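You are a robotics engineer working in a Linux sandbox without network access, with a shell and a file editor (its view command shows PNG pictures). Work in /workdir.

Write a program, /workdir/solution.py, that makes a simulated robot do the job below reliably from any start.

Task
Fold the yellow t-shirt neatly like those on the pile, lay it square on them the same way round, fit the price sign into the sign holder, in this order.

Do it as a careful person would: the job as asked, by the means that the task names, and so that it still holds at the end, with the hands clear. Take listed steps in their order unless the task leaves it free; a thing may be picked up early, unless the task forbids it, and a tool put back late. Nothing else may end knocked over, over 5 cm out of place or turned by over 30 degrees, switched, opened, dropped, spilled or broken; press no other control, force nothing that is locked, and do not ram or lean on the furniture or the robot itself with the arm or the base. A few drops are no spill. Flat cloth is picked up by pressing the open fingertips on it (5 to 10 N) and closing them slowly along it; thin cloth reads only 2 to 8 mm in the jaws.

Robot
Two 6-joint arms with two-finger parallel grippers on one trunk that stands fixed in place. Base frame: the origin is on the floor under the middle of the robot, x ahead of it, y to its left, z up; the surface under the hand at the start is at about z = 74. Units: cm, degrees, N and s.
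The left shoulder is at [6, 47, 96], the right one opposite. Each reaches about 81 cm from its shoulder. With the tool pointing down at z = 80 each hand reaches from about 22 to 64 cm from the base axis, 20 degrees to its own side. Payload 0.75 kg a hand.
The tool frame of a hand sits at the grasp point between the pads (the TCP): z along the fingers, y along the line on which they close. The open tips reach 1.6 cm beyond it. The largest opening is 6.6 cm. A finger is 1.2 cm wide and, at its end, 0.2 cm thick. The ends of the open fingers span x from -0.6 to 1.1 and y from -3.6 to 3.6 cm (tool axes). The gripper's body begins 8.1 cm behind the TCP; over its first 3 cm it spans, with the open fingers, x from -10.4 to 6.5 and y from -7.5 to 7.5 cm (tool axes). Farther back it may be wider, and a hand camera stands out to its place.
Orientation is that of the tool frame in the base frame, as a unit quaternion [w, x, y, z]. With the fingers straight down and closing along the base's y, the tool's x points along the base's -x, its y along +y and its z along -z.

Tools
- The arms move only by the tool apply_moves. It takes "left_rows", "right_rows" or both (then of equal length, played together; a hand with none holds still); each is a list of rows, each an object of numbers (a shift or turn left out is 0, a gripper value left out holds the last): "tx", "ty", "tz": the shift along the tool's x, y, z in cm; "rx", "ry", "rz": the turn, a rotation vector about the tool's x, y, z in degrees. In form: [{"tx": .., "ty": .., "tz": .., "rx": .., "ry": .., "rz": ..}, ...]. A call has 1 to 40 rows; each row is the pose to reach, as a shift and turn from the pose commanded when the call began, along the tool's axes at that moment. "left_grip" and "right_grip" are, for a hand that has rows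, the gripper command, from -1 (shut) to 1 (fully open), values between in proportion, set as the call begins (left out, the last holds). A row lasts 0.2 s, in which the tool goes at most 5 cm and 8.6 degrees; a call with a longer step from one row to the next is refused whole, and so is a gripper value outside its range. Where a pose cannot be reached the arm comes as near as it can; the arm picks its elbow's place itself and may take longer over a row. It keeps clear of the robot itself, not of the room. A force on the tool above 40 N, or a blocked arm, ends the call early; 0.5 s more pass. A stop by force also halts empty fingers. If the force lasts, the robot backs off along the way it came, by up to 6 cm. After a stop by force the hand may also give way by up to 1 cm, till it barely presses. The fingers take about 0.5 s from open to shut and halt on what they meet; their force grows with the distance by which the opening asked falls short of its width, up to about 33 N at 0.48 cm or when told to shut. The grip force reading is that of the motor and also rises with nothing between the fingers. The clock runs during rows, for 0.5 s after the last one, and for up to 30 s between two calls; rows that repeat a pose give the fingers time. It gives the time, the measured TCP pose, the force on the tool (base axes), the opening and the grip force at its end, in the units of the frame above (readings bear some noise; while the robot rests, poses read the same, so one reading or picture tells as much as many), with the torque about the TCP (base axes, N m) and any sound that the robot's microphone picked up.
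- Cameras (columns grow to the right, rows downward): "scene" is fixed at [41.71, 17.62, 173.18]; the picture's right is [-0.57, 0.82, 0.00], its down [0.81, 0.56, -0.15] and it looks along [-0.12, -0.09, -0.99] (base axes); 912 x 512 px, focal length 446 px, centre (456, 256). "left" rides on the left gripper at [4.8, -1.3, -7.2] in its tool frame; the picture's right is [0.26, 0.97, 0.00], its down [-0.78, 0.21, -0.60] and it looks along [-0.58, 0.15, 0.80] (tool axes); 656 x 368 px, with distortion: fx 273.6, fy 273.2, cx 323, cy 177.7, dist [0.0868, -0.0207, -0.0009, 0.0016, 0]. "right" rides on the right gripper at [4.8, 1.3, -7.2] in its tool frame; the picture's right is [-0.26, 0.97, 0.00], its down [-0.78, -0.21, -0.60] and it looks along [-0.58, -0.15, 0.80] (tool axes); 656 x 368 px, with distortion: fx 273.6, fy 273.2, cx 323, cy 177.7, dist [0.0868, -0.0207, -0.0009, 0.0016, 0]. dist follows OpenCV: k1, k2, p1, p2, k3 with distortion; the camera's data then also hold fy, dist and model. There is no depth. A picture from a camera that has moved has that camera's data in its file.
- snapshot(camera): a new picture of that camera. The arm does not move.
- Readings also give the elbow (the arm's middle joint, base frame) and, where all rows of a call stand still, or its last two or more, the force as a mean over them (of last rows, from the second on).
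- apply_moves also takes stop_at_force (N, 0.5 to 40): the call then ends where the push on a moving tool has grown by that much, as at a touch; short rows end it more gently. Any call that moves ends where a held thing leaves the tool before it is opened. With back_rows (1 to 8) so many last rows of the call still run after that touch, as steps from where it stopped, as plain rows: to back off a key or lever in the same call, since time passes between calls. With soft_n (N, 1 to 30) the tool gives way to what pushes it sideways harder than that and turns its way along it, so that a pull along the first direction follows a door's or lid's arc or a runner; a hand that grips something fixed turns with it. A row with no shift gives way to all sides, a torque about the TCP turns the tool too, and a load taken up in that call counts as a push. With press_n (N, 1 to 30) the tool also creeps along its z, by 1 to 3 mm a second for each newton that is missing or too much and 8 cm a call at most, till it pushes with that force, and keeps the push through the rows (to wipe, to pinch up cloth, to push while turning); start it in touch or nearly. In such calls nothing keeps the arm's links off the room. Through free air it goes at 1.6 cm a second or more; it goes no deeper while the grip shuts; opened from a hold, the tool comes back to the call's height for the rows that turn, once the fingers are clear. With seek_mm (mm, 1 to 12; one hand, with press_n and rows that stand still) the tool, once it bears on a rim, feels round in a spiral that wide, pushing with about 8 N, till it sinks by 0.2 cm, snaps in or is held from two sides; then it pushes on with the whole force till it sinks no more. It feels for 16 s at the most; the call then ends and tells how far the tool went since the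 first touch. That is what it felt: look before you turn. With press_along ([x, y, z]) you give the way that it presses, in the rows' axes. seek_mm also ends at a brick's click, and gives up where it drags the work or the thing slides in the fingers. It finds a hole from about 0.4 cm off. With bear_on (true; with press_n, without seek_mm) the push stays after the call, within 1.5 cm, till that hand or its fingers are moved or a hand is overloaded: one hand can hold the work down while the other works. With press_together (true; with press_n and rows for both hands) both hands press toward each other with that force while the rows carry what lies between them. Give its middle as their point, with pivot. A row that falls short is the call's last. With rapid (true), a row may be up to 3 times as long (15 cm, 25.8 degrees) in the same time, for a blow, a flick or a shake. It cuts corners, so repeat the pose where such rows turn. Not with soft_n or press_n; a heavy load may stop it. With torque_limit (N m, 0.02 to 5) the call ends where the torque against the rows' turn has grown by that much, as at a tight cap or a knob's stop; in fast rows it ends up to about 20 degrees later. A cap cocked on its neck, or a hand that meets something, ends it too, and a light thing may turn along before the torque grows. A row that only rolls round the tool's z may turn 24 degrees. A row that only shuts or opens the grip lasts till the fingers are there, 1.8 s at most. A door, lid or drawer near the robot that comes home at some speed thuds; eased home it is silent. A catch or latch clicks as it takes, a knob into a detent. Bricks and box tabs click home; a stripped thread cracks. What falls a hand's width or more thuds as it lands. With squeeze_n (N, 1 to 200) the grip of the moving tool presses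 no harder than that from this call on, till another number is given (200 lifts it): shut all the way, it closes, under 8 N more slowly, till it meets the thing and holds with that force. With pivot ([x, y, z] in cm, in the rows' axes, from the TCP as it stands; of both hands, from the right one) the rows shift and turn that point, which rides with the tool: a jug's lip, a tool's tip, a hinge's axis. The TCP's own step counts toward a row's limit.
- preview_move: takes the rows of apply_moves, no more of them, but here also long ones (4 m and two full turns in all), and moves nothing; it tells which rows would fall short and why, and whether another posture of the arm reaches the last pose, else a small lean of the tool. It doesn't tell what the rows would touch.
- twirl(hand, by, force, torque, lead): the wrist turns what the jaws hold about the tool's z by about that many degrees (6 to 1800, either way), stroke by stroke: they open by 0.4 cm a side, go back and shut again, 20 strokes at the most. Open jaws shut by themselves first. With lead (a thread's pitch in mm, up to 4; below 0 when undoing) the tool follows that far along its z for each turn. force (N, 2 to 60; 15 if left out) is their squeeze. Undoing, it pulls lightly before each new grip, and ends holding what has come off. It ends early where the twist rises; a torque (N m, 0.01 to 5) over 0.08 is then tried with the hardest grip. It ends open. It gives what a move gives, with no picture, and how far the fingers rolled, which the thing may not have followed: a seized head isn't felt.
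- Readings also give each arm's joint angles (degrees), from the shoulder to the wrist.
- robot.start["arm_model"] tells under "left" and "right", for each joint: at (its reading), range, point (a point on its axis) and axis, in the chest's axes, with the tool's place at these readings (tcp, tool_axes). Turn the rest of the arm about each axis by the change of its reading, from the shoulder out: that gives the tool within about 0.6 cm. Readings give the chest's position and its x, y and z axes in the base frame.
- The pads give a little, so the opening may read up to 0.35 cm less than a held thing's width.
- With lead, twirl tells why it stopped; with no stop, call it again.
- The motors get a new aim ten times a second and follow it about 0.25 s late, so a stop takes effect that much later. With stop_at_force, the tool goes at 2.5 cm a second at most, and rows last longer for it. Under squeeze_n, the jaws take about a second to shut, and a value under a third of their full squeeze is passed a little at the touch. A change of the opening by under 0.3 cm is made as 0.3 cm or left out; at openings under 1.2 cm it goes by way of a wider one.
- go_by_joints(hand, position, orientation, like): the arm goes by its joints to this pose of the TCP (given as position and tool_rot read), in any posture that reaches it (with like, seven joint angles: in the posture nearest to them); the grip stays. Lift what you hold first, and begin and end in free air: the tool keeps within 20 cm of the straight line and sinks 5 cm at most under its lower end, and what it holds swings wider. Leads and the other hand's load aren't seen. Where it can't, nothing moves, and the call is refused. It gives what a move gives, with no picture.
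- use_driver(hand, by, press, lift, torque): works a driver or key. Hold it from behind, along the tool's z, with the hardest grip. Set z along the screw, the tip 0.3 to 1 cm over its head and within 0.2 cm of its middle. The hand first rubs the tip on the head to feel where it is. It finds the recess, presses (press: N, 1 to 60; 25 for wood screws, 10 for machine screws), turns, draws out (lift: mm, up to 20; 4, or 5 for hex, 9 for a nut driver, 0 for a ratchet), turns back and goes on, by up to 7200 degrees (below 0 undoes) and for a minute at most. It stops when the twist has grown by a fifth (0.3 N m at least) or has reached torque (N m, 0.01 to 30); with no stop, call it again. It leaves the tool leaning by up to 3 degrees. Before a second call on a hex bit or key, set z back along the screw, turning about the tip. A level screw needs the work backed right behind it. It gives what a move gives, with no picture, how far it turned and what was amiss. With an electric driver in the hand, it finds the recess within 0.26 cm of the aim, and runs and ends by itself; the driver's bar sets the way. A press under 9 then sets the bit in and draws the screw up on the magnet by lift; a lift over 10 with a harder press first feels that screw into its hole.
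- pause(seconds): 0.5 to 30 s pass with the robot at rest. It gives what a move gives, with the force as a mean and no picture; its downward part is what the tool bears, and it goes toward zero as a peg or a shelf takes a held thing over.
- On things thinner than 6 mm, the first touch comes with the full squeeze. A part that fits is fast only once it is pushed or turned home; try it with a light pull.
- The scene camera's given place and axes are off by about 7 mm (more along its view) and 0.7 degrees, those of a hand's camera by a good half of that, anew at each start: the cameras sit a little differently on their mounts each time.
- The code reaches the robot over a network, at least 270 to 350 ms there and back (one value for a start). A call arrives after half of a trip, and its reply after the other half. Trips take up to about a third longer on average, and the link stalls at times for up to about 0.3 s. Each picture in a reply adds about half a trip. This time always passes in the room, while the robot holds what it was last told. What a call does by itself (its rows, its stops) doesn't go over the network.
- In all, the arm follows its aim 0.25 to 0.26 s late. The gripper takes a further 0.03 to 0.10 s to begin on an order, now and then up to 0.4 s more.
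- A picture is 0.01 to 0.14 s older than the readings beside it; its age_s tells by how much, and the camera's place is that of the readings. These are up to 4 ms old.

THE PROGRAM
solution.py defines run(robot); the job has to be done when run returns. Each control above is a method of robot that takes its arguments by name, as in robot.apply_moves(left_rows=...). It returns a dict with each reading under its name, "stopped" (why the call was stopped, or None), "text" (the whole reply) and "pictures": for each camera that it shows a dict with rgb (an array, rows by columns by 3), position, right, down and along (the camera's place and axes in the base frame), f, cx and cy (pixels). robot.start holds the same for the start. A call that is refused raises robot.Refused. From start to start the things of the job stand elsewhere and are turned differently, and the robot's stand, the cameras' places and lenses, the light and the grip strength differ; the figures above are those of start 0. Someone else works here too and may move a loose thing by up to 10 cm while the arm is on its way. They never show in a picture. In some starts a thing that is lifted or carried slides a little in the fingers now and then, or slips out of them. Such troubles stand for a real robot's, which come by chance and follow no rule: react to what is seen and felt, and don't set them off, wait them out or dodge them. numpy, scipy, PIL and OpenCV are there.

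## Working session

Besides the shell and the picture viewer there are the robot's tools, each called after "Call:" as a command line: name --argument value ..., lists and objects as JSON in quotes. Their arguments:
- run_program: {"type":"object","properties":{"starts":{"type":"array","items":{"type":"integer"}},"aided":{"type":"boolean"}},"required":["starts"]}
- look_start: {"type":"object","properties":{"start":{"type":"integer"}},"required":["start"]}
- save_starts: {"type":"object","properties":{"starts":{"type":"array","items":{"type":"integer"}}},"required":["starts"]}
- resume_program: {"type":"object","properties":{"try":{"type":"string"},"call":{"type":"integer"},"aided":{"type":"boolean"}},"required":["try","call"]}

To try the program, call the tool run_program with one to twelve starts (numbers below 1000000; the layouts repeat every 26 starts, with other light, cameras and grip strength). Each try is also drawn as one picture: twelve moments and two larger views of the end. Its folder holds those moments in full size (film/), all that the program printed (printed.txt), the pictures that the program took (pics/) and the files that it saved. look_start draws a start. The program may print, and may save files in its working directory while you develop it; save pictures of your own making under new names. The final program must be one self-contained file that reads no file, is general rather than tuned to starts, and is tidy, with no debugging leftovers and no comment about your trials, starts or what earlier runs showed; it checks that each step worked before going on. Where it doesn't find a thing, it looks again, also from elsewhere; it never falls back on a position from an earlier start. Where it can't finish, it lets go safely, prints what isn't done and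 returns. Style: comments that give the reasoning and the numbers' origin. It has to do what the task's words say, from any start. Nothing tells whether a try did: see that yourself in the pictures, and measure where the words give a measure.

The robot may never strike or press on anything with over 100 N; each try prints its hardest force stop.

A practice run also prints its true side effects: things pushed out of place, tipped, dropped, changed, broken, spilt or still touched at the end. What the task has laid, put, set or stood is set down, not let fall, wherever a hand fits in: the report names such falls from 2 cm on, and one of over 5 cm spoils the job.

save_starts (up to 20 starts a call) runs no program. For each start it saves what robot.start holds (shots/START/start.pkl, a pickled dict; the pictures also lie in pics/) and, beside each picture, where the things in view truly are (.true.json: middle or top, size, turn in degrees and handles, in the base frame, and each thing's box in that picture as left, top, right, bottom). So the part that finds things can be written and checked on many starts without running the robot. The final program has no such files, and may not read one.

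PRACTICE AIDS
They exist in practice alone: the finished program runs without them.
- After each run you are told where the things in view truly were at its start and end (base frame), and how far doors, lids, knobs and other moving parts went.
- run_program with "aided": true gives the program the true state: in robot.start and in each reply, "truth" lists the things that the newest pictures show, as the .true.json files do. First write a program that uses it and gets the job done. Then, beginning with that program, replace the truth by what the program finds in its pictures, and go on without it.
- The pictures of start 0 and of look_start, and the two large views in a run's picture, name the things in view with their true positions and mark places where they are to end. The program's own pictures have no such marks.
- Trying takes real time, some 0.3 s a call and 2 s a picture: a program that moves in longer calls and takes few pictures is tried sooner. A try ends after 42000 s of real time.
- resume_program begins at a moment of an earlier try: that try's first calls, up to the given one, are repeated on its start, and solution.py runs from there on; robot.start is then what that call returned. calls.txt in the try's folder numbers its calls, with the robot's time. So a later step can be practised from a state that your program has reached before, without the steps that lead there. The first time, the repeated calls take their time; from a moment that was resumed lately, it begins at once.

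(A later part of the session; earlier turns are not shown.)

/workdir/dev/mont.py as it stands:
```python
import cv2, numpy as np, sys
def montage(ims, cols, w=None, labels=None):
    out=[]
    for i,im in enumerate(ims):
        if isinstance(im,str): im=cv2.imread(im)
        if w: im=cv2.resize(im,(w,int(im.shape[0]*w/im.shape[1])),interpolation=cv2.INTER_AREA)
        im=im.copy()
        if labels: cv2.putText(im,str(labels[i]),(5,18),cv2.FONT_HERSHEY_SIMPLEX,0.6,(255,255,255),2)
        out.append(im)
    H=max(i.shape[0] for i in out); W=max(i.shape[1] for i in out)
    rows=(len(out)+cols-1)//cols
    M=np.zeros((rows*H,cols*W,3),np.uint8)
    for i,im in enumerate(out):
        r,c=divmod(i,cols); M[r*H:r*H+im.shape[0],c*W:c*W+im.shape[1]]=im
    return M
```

View /workdir/view/b.jpg

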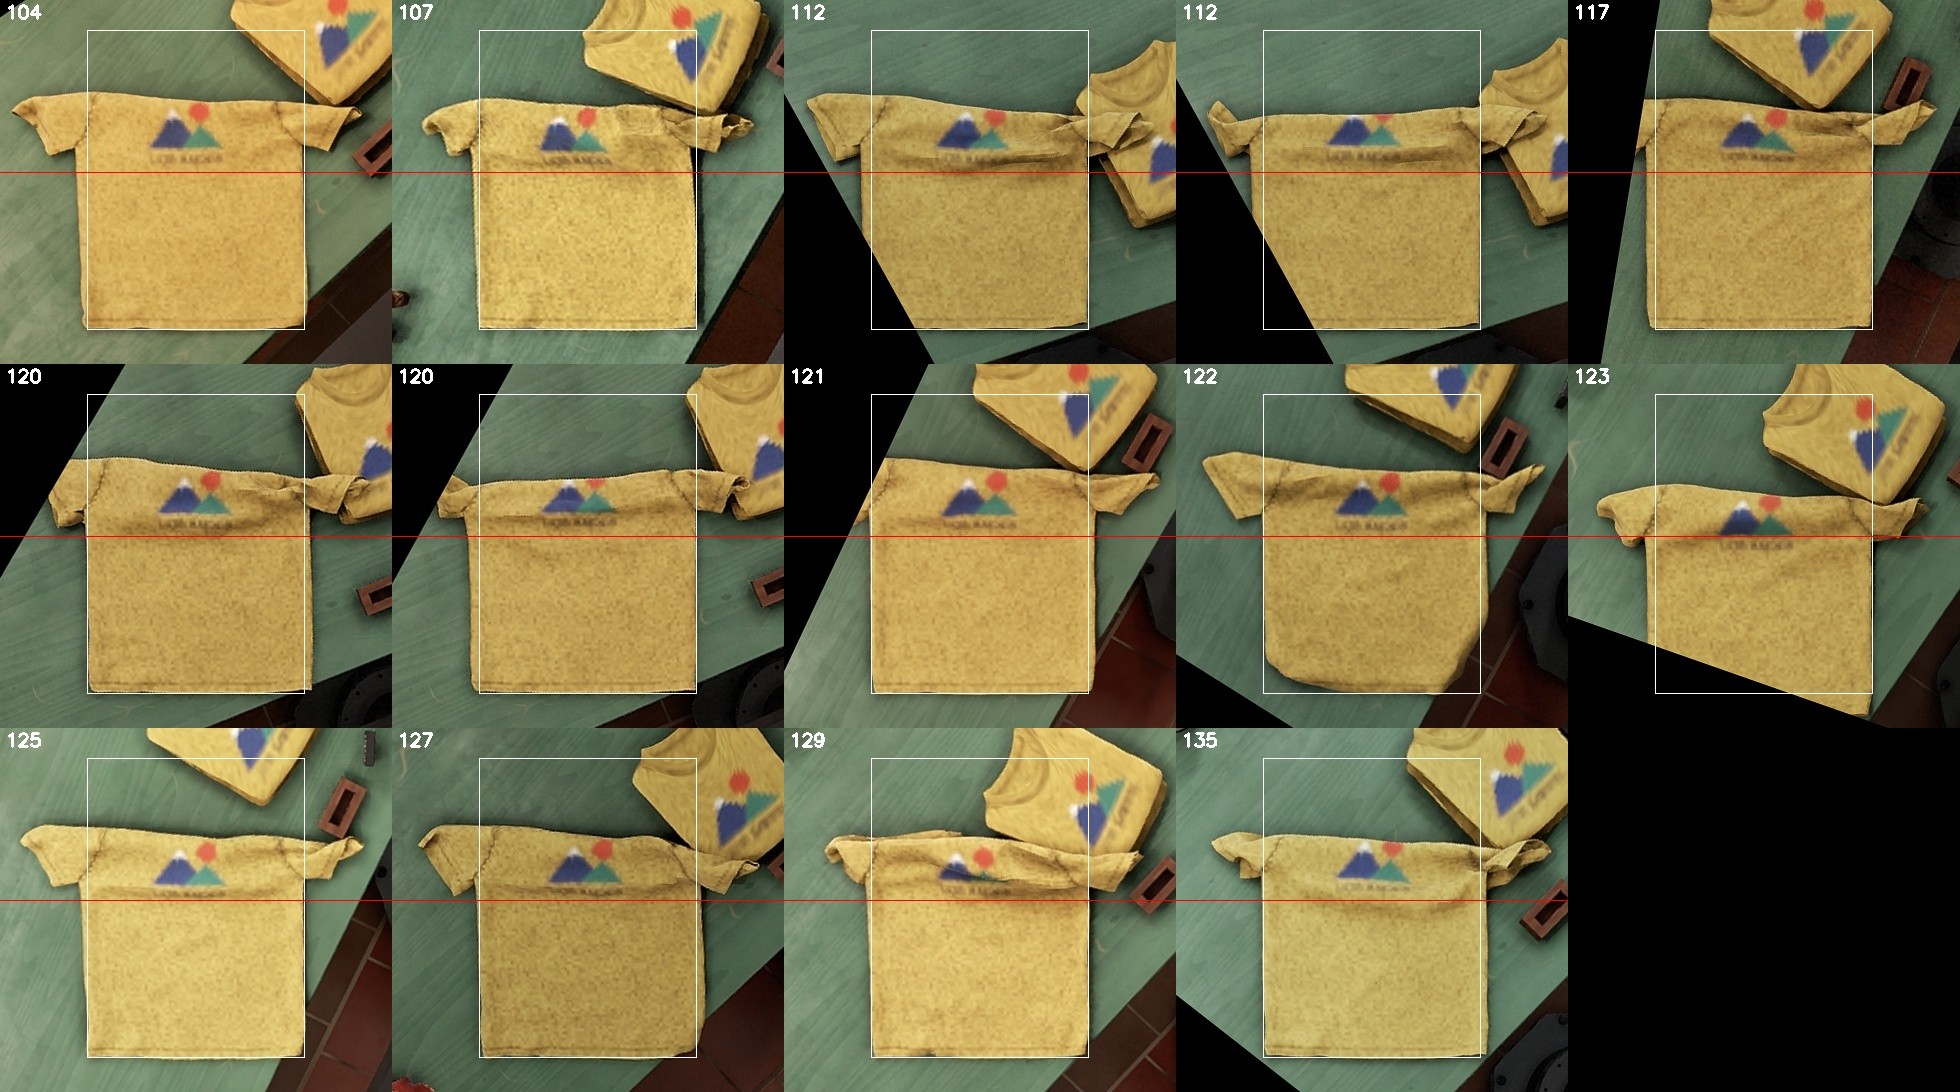

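View /workdir/view/a.jpg

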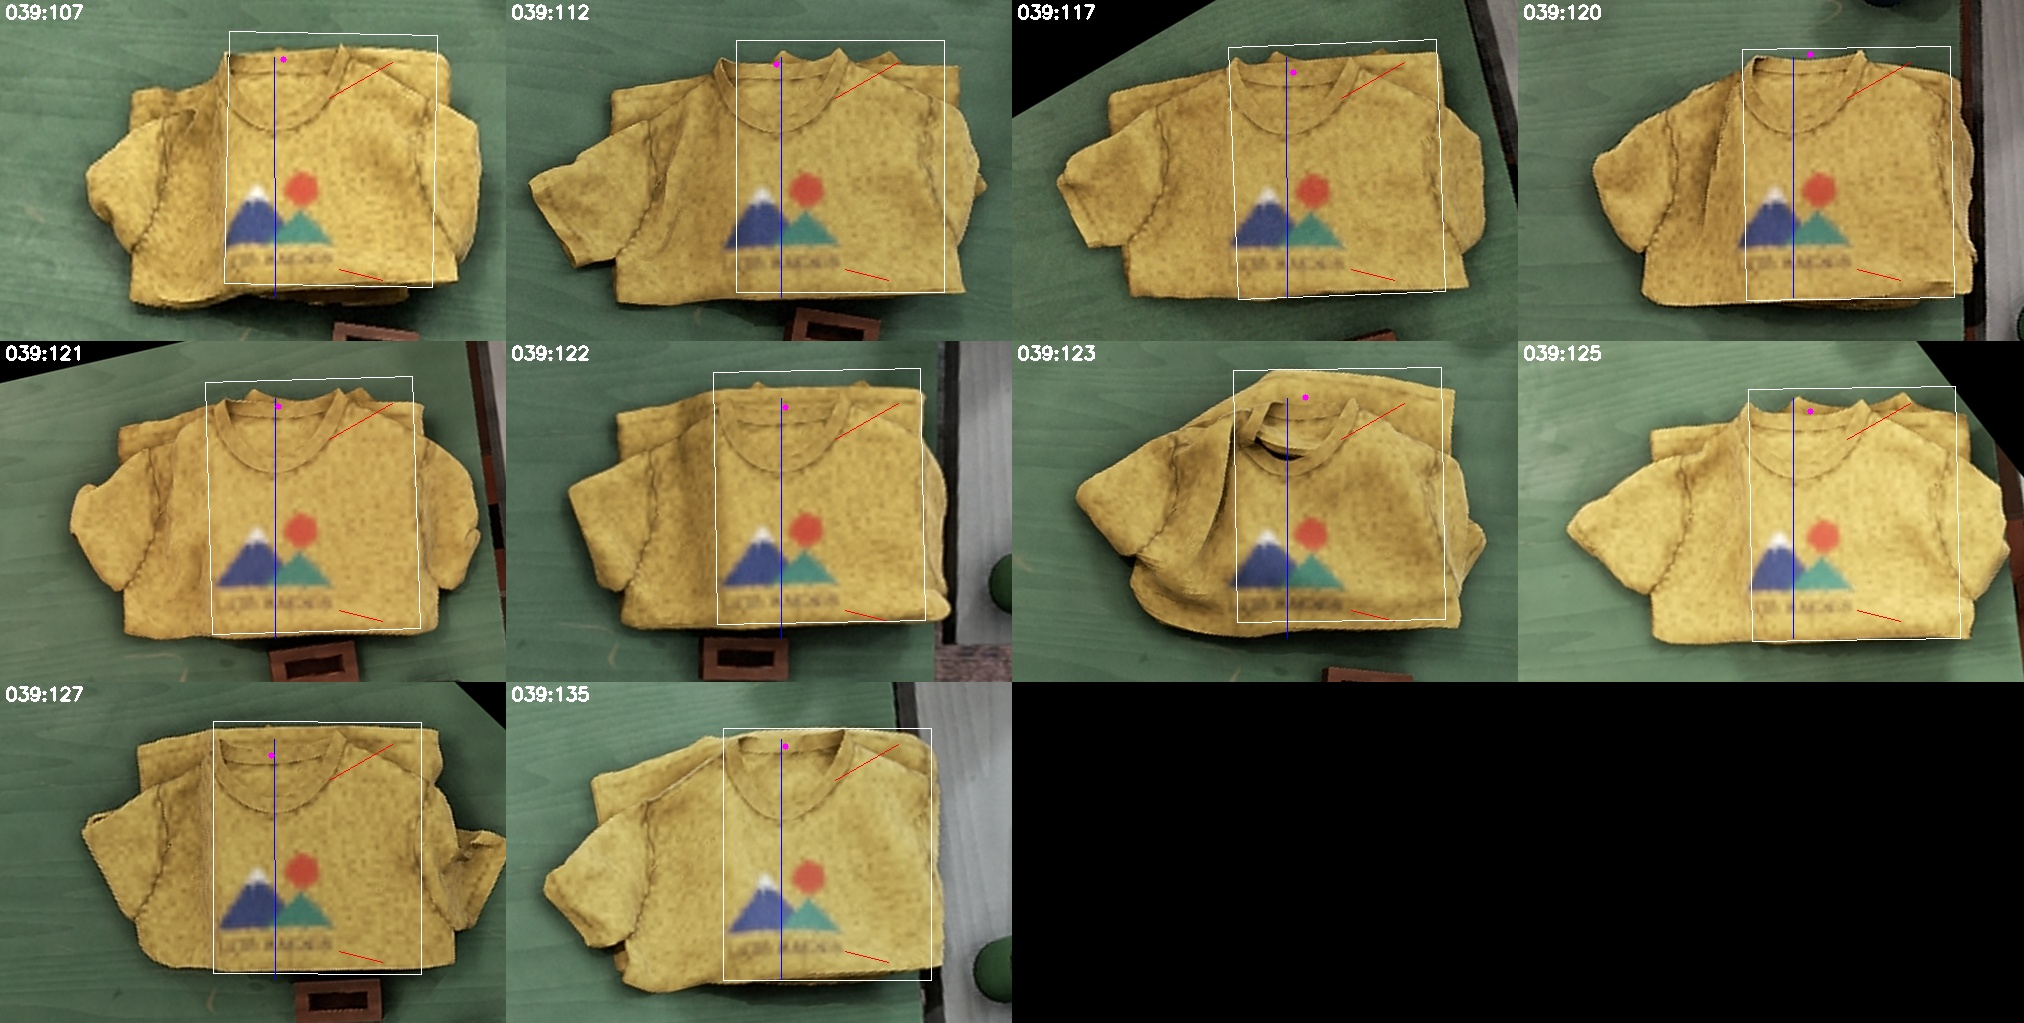

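```bash
cd /workdir; for s in 117 121 122; do echo "== $s"; grep CAL runs/039_start$s/log.txt; awk '/^DOUBLED \(/{f=1} f&&/^HELD0/{exit} f' runs/039_start$s/log.txt | grep -vE "snap|touch|pinch t|miss" | cut -c1-200 | grep -E "GRIP|carry|HELD|COLLAR|REACH|GAP"; done
```

```text
== 117
CAL 7 [-0.31 -0.26 -0.32] [-0.35  0.55  0.09] [-0.42  1.33 -0.    0.16] [ 0.24 -0.82  0.08 -0.09]
COLLAR [-0.4  0. ] 0.064
GRIP right [(0.53, 7.8), (0.35, 33.1)]
GRIP left [(0.38, 32.9)]
HELD AT [ 2.41 -8.17 79.36] [19.41 -8.1  79.27] [-9.37 -3.26 79.36] [ 7.61 -3.82 79.27] {'right': np.float64(18.607487221868926), 'left': np.float64(-29.392512778131074)}
[130 carry t=258.0 w=2016] r [ 60.6 -11.6  86.2] e[-0.1 -0.3 -3.9] F[ 6  4 -3] o0.35 g32.4 q[61 -5 40 21] 
[132 carry t=260.8 w=2078] r [ 62.4 -11.8  80.6] e[-0.3  0.  -0.1] F[-8 -3  8] o0.35 g32.7 q[60 -5 32 20] 
GRIP right [(0.46, 33.1)]
[139 carry t=273.3 w=2399] r [ 61.  -12.2  86.5] e[-0.1 -0.4 -3.6] F[ 6  4 -2] o0.45 g32.5 q[61 -5 41 20] 
[141 carry t=275.9 w=2450] l [46.9 -6.7 88.6] e[-0.4  0.4 -4. ] F[ 2 -2 -2] o0.35 g33.3 q[62 40 34 -7] | r [ 63.5 -11.7  90.8] e[-0.4  0.  -1.6] F[-10  -5  -1] o0.45 g32.8 q[ 43 -14  55  22] 
[142 carry t=279.1 w=2502] l [ 50.   -8.8 119.2] e[ 1.2 -0.3 -3.3] F[ 0  2 -3] o0.35 g33.7 q[36 42 35 -6] | r [ 66.2 -11.7 116.4] e[ 0.5  1.  -3.6] F[-2  1  0] o0.45 g33.1 q[ 38 -20  41  26] 
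[143 carry t=280.4 w=2519] l [ 49.3  -8.6 117.2] e[ 0.5  0.  -1.2] F[-2  4 -2] o0.35 g33.0 q[35 36 41  1] | r [ 65.6 -12.3 114.8] e[ 0.   0.4 -1.2] F[-9 -4 -3] o0.45 g33.3 q[ 37 -18  46  23] 
[144 carry t=281.8 w=2536] l [ 48.   -7.3 113. ] e[ 0.3 -0.  -1.2] F[ 0  2 -2] o0.35 g32.7 q[35 29 52  9] | r [ 64.2 -13.1 111.2] e[ 0.   0.4 -0.8] F[-4  0 -1] o0.45 g32.6 q[ 38 -14  54  20] 
[145 carry t=283.2 w=2554] l [ 48.6  -4.4 108.9] e[ 0.1 -0.2 -1.2] F[-4  5 -4] o0.35 g33.0 q[35 28 62 11] | r [ 64.9 -10.1 106.2] e[-0.2  0.2 -1.5] F[-10  -5  -2] o0.45 g32.7 q[ 36 -16  52  23] 
[146 carry t=284.6 w=2572] l [ 50.1  -0.4 102.4] e[ 0.2 -0.4 -3.6] F[ 8 -6  0] o0.35 g33.0 q[56 35 52 -2] | r [ 66.1  -6.  102.7] e[-0.1  0.  -1.5] F[-5  0 -1] o0.45 g32.9 q[ 37 -23  40  34] 
[147 carry t=286.1 w=2590] l [ 51.    4.5 100.2] e[ 0.1 -0.2 -3.5] F[ 9 -5 -1] o0.35 g33.6 q[ 69  42  49 -13] | r [66.8 -1.4 97.7] e[-0.3  0.2 -1.8] F[-7 -5  1] o0.45 g33.0 q[ 34 -37  29  51] 
[148 carry t=287.6 w=2614] l [51.7  8.2 95.6] e[-0.1 -0.1 -3. ] F[ 9 -4 -2] o0.35 g33.1 q[ 79  50  45 -27] | r [67.4  2.4 92.9] e[-0.5  0.5 -1.6] F[-7 -1  4] o0.45 g33.4 q[ 29 -91  19 109] 
[149 carry t=288.7 w=2646] l [51.8  8.3 95.6] e[-0.3  0.  -2.9] F[ 3  0 -2] o0.35 g33.4 q[ 79  50  44 -27] | r [67.4  2.4 92.5] e[-0.7  1.  -1.2] F[-4  1  2] o0.45 g33.0 q[ 29 -90  19 107] 
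[150 carry t=289.9 w=2671] l [51.7  6.  95.8] e[ 0.1  0.7 -1.5] F[ 2  3 -4] o0.35 g33.5 q[ 77  49  42 -24] | r [66.9  0.2 88.9] e[-1.1  1.6 -3.2] F[-2  6  0] o0.45 g32.8 q[ 37 -62  19  78] 
[151 carry t=291.4 w=2697] l [50.2  0.9 92. ] e[ 0.1  0.5 -1.1] F[0 2 0] o0.35 g33.0 q[ 74  50  36 -23] | r [66.2 -5.6 87.5] e[-0.9  0.7 -4.1] F[-6  0 -2] o0.43 g33.1 q[ 36 -23  38  34] 
[152 carry t=293.3 w=2730] l [47.2 -6.4 85.6] e[-0.3  0.4 -0.9] F[-1  3  2] o0.35 g33.3 q[ 66  51  28 -20] | r [ 63.8 -12.2  83.8] e[-0.7  0.2 -4.1] F[ 3  5 -2] o0.43 g33.4 q[ 46 -15  48  23] 
[153 carry t=294.6 w=2756] l [46.5 -9.  82.6] e[-0.5  0.2 -0.9] F[-2  3  1] o0.35 g32.8 q[ 60  49  27 -17] | r [ 62.9 -14.4  81.8] e[-0.6 -0.3 -3.9] F[ 6  6 -1] o0.43 g33.4 q[ 57 -16  41  24] 
[154 carry t=295.7 w=2780] l [46.5 -9.1 82.6] e[-0.6  0.  -0.8] F[-2  2  2] o0.35 g32.7 q[ 60  49  26 -17] | r [ 62.8 -14.4  81.9] e[-0.7 -0.7 -3.8] F[-3 -1 -1] o0.43 g33.3 q[ 57 -16  41  25] 
== 121
CAL 7 [0.2  0.25 0.01] [ 0.23 -0.44 -0.6 ] [ 0.58 -1.69  0.1   0.14] [ 0.35 -0.96 -0.15 -0.2 ]
COLLAR [-0.  0.] 0.064
GRIP right [(0.42, 6.3), (0.27, 24.3)]
GRIP left [(0.42, 5.5), (0.23, 33.3)]
HELD AT [ 2.55 -8.49 79.02] [20.13 -8.42 78.86] [-9.61 -4.78 79.02] [ 7.96 -5.21 78.86] {'right': np.float64(24.431677376036017), 'left': np.float64(-23.568322623963983)}
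[134 carry t=267.8 w=2098] r [ 63.1 -12.2  85.8] e[-0.2 -0.2 -4. ] F[ 6  4 -1] o0.27 g24.5 q[53  2 43  8] 
[136 carry t=270.3 w=2149] r [ 65.  -12.1  80.1] e[-0.3  0.2 -0.3] F[-7 -5  7] o0.27 g24.2 q[50  4 36  6] 
GRIP right [(0.48, 8.0), (0.34, 33.1)]
[145 carry t=287.0 w=2503] r [ 63.6 -12.7  85.9] e[-0.4 -0.2 -3.8] F[ 6  3 -2] o0.34 g33.2 q[53  3 43  7] 
[147 carry t=289.5 w=2541] r [ 65.5 -12.7  80.1] e[-0.5  0.1 -0.3] F[-7 -5  7] o0.34 g33.0 q[50  4 36  5] 
GRIP right [(0.48, 8.0), (0.38, 33.3)]
[156 carry t=305.2 w=2800] r [ 61.8 -12.7  86. ] e[-0.4 -0.  -3.8] F[ 5  3 -1] o0.38 g32.5 q[59  3 41  8] 
[158 carry t=307.9 w=2848] l [47.6 -9.1 88. ] e[-0.5  0.3 -4.5] F[ 0  0 -3] o0.21 g32.8 q[53 26 34  8] | r [ 64.5 -11.9  91.1] e[-0.4  0.2 -1.4] F[-8 -4  0] o0.36 g33.2 q[40 -8 54 11] 
[159 carry t=311.2 w=2901] l [ 51.2  -9.5 119. ] e[ 1.3 -0.1 -3.3] F[ 0  3 -4] o0.21 g33.4 q[35 38 28 -3] | r [ 67.4 -10.2 116.3] e[ 0.5  1.2 -3.8] F[0 2 1] o0.36 g33.4 q[ 36 -14  34  18] 
[160 carry t=312.4 w=2922] l [ 50.6  -9.3 116.7] e[ 0.7 -0.  -1.5] F[-1  2 -2] o0.21 g33.3 q[35 31 34  5] | r [ 67.  -10.7 114.7] e[ 0.1  0.6 -1.4] F[0 1 2] o0.36 g32.9 q[ 36 -13  38  16] 
[161 carry t=313.7 w=2939] l [ 49.3  -8.2 111.1] e[ 0.7 -0.3 -3. ] F[ 5 -4  1] o0.21 g32.5 q[38 23 45 14] | r [ 65.4 -12.  110.5] e[-0.1  0.4 -1.5] F[-7 -4 -3] o0.36 g32.9 q[37 -9 50 12] 
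[162 carry t=315.3 w=2956] l [ 49.6  -4.8 107.8] e[ 0.4 -0.4 -3.6] F[ 3 -1 -2] o0.21 g33.3 q[38 21 56 16] | r [ 66.   -8.8 106.9] e[-0.2  0.3 -1.5] F[-6 -4 -1] o0.36 g32.6 q[ 35 -12  46  16] 
[163 carry t=316.8 w=2979] l [ 50.4  -0.6 104.6] e[ 0.3 -0.4 -3.4] F[ 6 -4  0] o0.21 g33.1 q[53 26 52  8] | r [ 66.5  -4.5 102.4] e[-0.3  0.2 -1.7] F[-7 -5 -1] o0.36 g32.5 q[ 33 -18  38  25] 
[164 carry t=318.3 w=3005] l [ 50.8   4.  100.1] e[ 0.1 -0.3 -3.1] F[ 6 -4  0] o0.21 g33.2 q[70 35 44 -6] | r [67.2  0.  97.9] e[-0.4  0.3 -1.7] F[-4 -4  1] o0.36 g33.4 q[ 35 -40  21  51] 
[165 carry t=319.9 w=3033] l [51.1  7.9 95. ] e[-0.3 -0.2 -3. ] F[ 6 -4 -1] o0.21 g33.3 q[ 82  46  39 -21] | r [67.   3.  92.6] e[-0.3  0.1 -1.6] F[-3 -2  3] o0.36 g32.7 q[ 31 -86  15 100] 
[166 carry t=320.9 w=3049] l [51.3  7.9 95.4] e[-0.5 -0.  -2.6] F[-2  0 -2] o0.21 g32.8 q[ 82  46  39 -22] | r [67.   3.1 92.8] e[-0.2  0.2 -1. ] F[0 0 1] o0.36 g32.5 q[ 30 -89  15 102] 
[167 carry t=322.1 w=3067] l [51.5  5.6 95.2] e[-0.   0.7 -1.4] F[-1  4 -2] o0.21 g32.8 q[ 79  45  37 -18] | r [67.5  1.9 90.6] e[-0.7  0.7 -1.4] F[-4 -1  2] o0.38 g32.8 q[ 30 -68  15  80] 
[168 carry t=323.5 w=3091] l [50.4  0.6 91.2] e[ 0.   0.7 -1.4] F[-1  3  0] o0.21 g32.6 q[ 74  44  32 -16] | r [66.8 -2.6 85.3] e[-1.2  0.8 -4.5] F[ 1  3 -1] o0.36 g33.2 q[ 35 -26  26  34] 
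[169 carry t=325.4 w=3125] l [47.9 -7.5 85.3] e[-0.4  0.3 -1.3] F[-3  5  1] o0.21 g33.5 q[62 39 26 -6] | r [ 64.9 -11.   83.5] e[-0.9  0.3 -4.6] F[ 2  1 -2] o0.36 g32.9 q[37 -8 51 12] 
[170 carry t=326.6 w=3149] l [47.4 -9.8 82.4] e[-0.5  0.3 -1.2] F[-4  5  1] o0.21 g32.8 q[55 36 26 -3] | r [ 64.3 -12.8  81.8] e[-0.9  0.3 -4. ] F[ 7  5 -2] o0.36 g32.9 q[48 -8 44 12] 
[171 carry t=327.7 w=3172] l [ 47.6 -10.   82.3] e[-0.5  0.1 -1.2] F[-4  4  1] o0.21 g33.5 q[54 36 25 -3] | r [ 64.4 -12.9  81.8] e[-0.9  0.3 -4.1] F[ 8  4 -2] o0.36 g33.2 q[48 -8 44 12] 
== 122
CAL 8 [ 0.66  0.89 -0.85] [ 0.66 -0.71  0.29] [ 0.35 -1.29 -0.14  0.01] [-0.11  0.19 -0.02 -0.23]
COLLAR [-0.2  0.2] 0.061
GRIP right [(0.43, 26.9)]
GRIP left [(0.38, 6.3), (0.26, 27.0)]
HELD AT [ 3.46 -8.81 78.94] [19.77 -7.96 78.92] [-9.43 -5.08 78.94] [ 6.9  -4.53 78.92] {'right': np.float64(33.43459848777413), 'left': np.float64(-19.36101791103389)}
[132 carry t=281.5 w=1990] r [ 62.5 -10.   86. ] e[-0.2 -0.5 -3.9] F[ 6  4 -2] o0.43 g27.2 q[49  8 46 -4] 
   GAP 134 0.7 4 7
[134 carry t=284.4 w=2063] l [48.8 -9.6 88. ] e[-0.3  0.4 -4.7] F[ 1  0 -2] o0.22 g26.8 q[50 20 33 18] | r [65.2 -8.9 91.2] e[-0.2 -0.2 -1.4] F[-2  0  0] o0.43 g26.5 q[38 -4 49  1] 
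[135 carry t=288.2 w=2136] l [ 52.3  -9.3 118.4] e[ 1.5  0.1 -4. ] F[ 3  0 -3] o0.19 g27.5 q[38 38 23  0] | r [ 67.6  -8.4 116.8] e[ 0.3  0.5 -3.5] F[-4  0  1] o0.43 g26.3 q[38 -6 25  4] 
[136 carry t=289.7 w=2161] l [ 51.7  -9.4 115.6] e[ 0.8  0.1 -2.7] F[ 0  3 -2] o0.19 g27.3 q[38 29 29  9] | r [ 67.3  -8.8 114.6] e[ 0.1  0.1 -1.7] F[-2  1  0] o0.43 g27.2 q[39 -5 30  2] 
[137 carry t=291.1 w=2185] l [ 50.1  -8.1 112.3] e[ 0.7 -0.1 -2.9] F[-3  4 -3] o0.19 g27.2 q[36 19 43 21] | r [ 66.   -9.8 110.6] e[ 0.1  0.  -1.6] F[1 1 0] o0.43 g26.7 q[39 -4 41  1] 
[138 carry t=292.5 w=2208] l [ 50.   -5.3 107.9] e[ 0.4 -0.5 -3.5] F[ 7 -6  1] o0.19 g27.8 q[38 18 54 22] | r [ 65.7  -6.8 106.9] e[-0.2 -0.4 -1.4] F[-6 -4 -2] o0.43 g26.8 q[39 -6 38  5] 
[139 carry t=294.1 w=2231] l [ 50.3  -0.4 104.1] e[ 0.4 -0.3 -3.7] F[ 7 -6  0] o0.19 g26.8 q[57 23 48 13] | r [ 65.9  -2.  102.5] e[-0.1 -0.3 -1.5] F[-7 -6 -1] o0.43 g27.4 q[ 36 -12  30  13] 
[140 carry t=295.5 w=2253] l [49.9  3.9 99.9] e[ 0.2 -0.1 -3.5] F[ 7 -4 -1] o0.19 g26.8 q[75 32 39  0] | r [65.6  2.5 98. ] e[-0.2 -0.2 -1.4] F[-4 -3  1] o0.43 g27.3 q[ 36 -34  16  38] 
[141 carry t=296.9 w=2278] l [49.6  7.7 95. ] e[-0.2 -0.2 -3.1] F[ 5 -3 -2] o0.19 g26.7 q[ 88  46  33 -17] | r [64.8  5.3 92.5] e[ 0.  -0.4 -1.4] F[-3 -4  3] o0.43 g26.7 q[ 29 -47  14  52] 
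[142 carry t=297.9 w=2298] l [49.8  7.8 95.1] e[-0.4 -0.1 -3.1] F[ 1  0 -2] o0.19 g27.2 q[ 88  46  33 -17] | r [64.8  5.5 92.5] e[ 0.1 -0.4 -1.4] F[-2 -4  3] o0.43 g27.4 q[ 29 -47  14  52] 
[143 carry t=299.2 w=2325] l [50.3  5.5 95.6] e[-0.2  0.5 -1.6] F[-1  4 -2] o0.19 g27.1 q[ 84  43  32 -13] | r [65.6  4.4 91.5] e[-0.3  0.2 -1.1] F[-3 -3  2] o0.43 g26.7 q[ 28 -35  15  40] 
[144 carry t=300.7 w=2357] l [50.5  0.9 91.3] e[ 0.3  1.  -1.7] F[ 0  5 -2] o0.19 g27.6 q[77 41 27 -9] | r [66.3  0.4 85.8] e[-0.9  0.4 -3.9] F[ 1  5 -1] o0.43 g26.7 q[ 38 -30  13  32] 
[145 carry t=302.5 w=2395] l [48.6 -7.9 85.4] e[-0.2  0.4 -1.6] F[-3  4  1] o0.19 g27.1 q[60 31 25  5] | r [65.3 -9.1 84.4] e[-0.4 -0.2 -3. ] F[-4 -2 -2] o0.43 g27.0 q[35 -4 48  1] 
[146 carry t=303.7 w=2420] l [ 48.6 -10.3  82.5] e[-0.4  0.3 -1.5] F[-5  5  1] o0.19 g26.8 q[51 27 25 10] | r [ 64.7 -11.   81.3] e[-0.6 -0.3 -4. ] F[ 7  5 -1] o0.43 g26.7 q[43 -3 44  0] 
[147 carry t=304.8 w=2444] l [ 48.6 -10.4  82.4] e[-0.5  0.1 -1.4] F[-4  5  1] o0.19 g27.0 q[51 27 25 10] | r [ 64.7 -11.1  81.6] e[-0.8 -0.5 -4.4] F[-3  0 -2] o0.43 g27.4 q[42 -3 45  0] 
```

```bash
cd /workdir; cat dev/e28.py; python3 dev/pk.py 038 "104 105 106 107 112 117 120 121 122 123 125 127 129 135" "^HELD0;^STATE laid" 10 6; ls runs | grep 038
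```

```text
Job.hang=lambda *a:None
Job.peeking=False
def peek(s):
    if s.peeking:
        s.scene(); P=s.room.pile; t=TRUTH['yellow t-shirt'][0]
        log('PEEK',P.to_own(s.arms.tip('right')).round(1),' '.join('%.1f,%.1f,%.1f'%tuple(x) for x in P.to_own(np.array(t['own_corners']+[t['neck']]))))
Job.peek=peek
def inspect(self):
    P=self.room.pile
    for h in HANDS:
        self.arms.go(h,radial(h,at(P.origin-way(bearing(h,P.origin))*21,90),30),jaws=6.6,hold=2); self.picture(h); log('SIDE',h); self.arms.park()
Job.inspect=lambda s:None
def finish(s,spots,headings):
    P=s.room.pile; a=s.arms
    for k,shift in enumerate([(0,0),(0,0),(1.5,2)]):
        s.peeking=k==0; s.lay(spots,headings,shift); s.peeking=False
        s.scene(); log('HELD%d'%k); rel(P)
        if k==0: s.picture('left'); s.picture('right')
    s.leave_fold(-P.left); state(s,'first',P); inspect(s)
    room=s.room; h0=room.height; room.height=lambda p,m=0: PILE_TOP+1.8
    sp={h:P(P.to_own(spots[h])[0]-0.7*(h=='right'),-7.6) for h in HANDS}
    s.hover(sp)
    hd=s.pinch({'right':Grip(sp['right'],P.heading+20,6.6,-P.ahead,35,9),'left':Grip(sp['left'],P.heading-10,5.5,P.ahead,45,6)})
    room.height=h0; sp={h:a.tip(h) for h in HANDS}; log('REPINCH',*[P.to_own(sp[h]) for h in HANDS],*[a.opening(h) for h in HANDS])
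    s.lay(sp,hd,(0,0)); s.leave_fold(-P.left)
Job.finish=finish
def main(robot):
    job=Job(robot); job.survey(); job.attempt('fold',job.fold_shirt)
038_start104
038_start107
038_start112
038_start117
038_start120
038_start122
038_start123
038_start127
038_start129
038_start135Traceback (most recent call last):
  File "/workdir/dev/pk.py", line 28, in <module>
    lines,get=shots(f'/workdir/runs/{run}_start{n}')
              ~~~~~^^^^^^^^^^^^^^^^^^^^^^^^^^^^^^^^^
  File "/workdir/dev/pk.py", line 9, in shots
    fs=sorted(glob.glob(d+'/pics/*_scene.png')); lines=open(d+'/log.txt').read().split('\n')
                                                       ~~~~^^^^^^^^^^^^^^
FileNotFoundError: [Errno 2] No such file or directory: '/workdir/runs/038_start105/log.txt'
```

```bash
cd /workdir; python3 dev/pk.py 038 "104 107 112 117 120 122 123 127 129 135" "^HELD0;^STATE first;^STATE laid" 10 6
```

```text
(no output)
```

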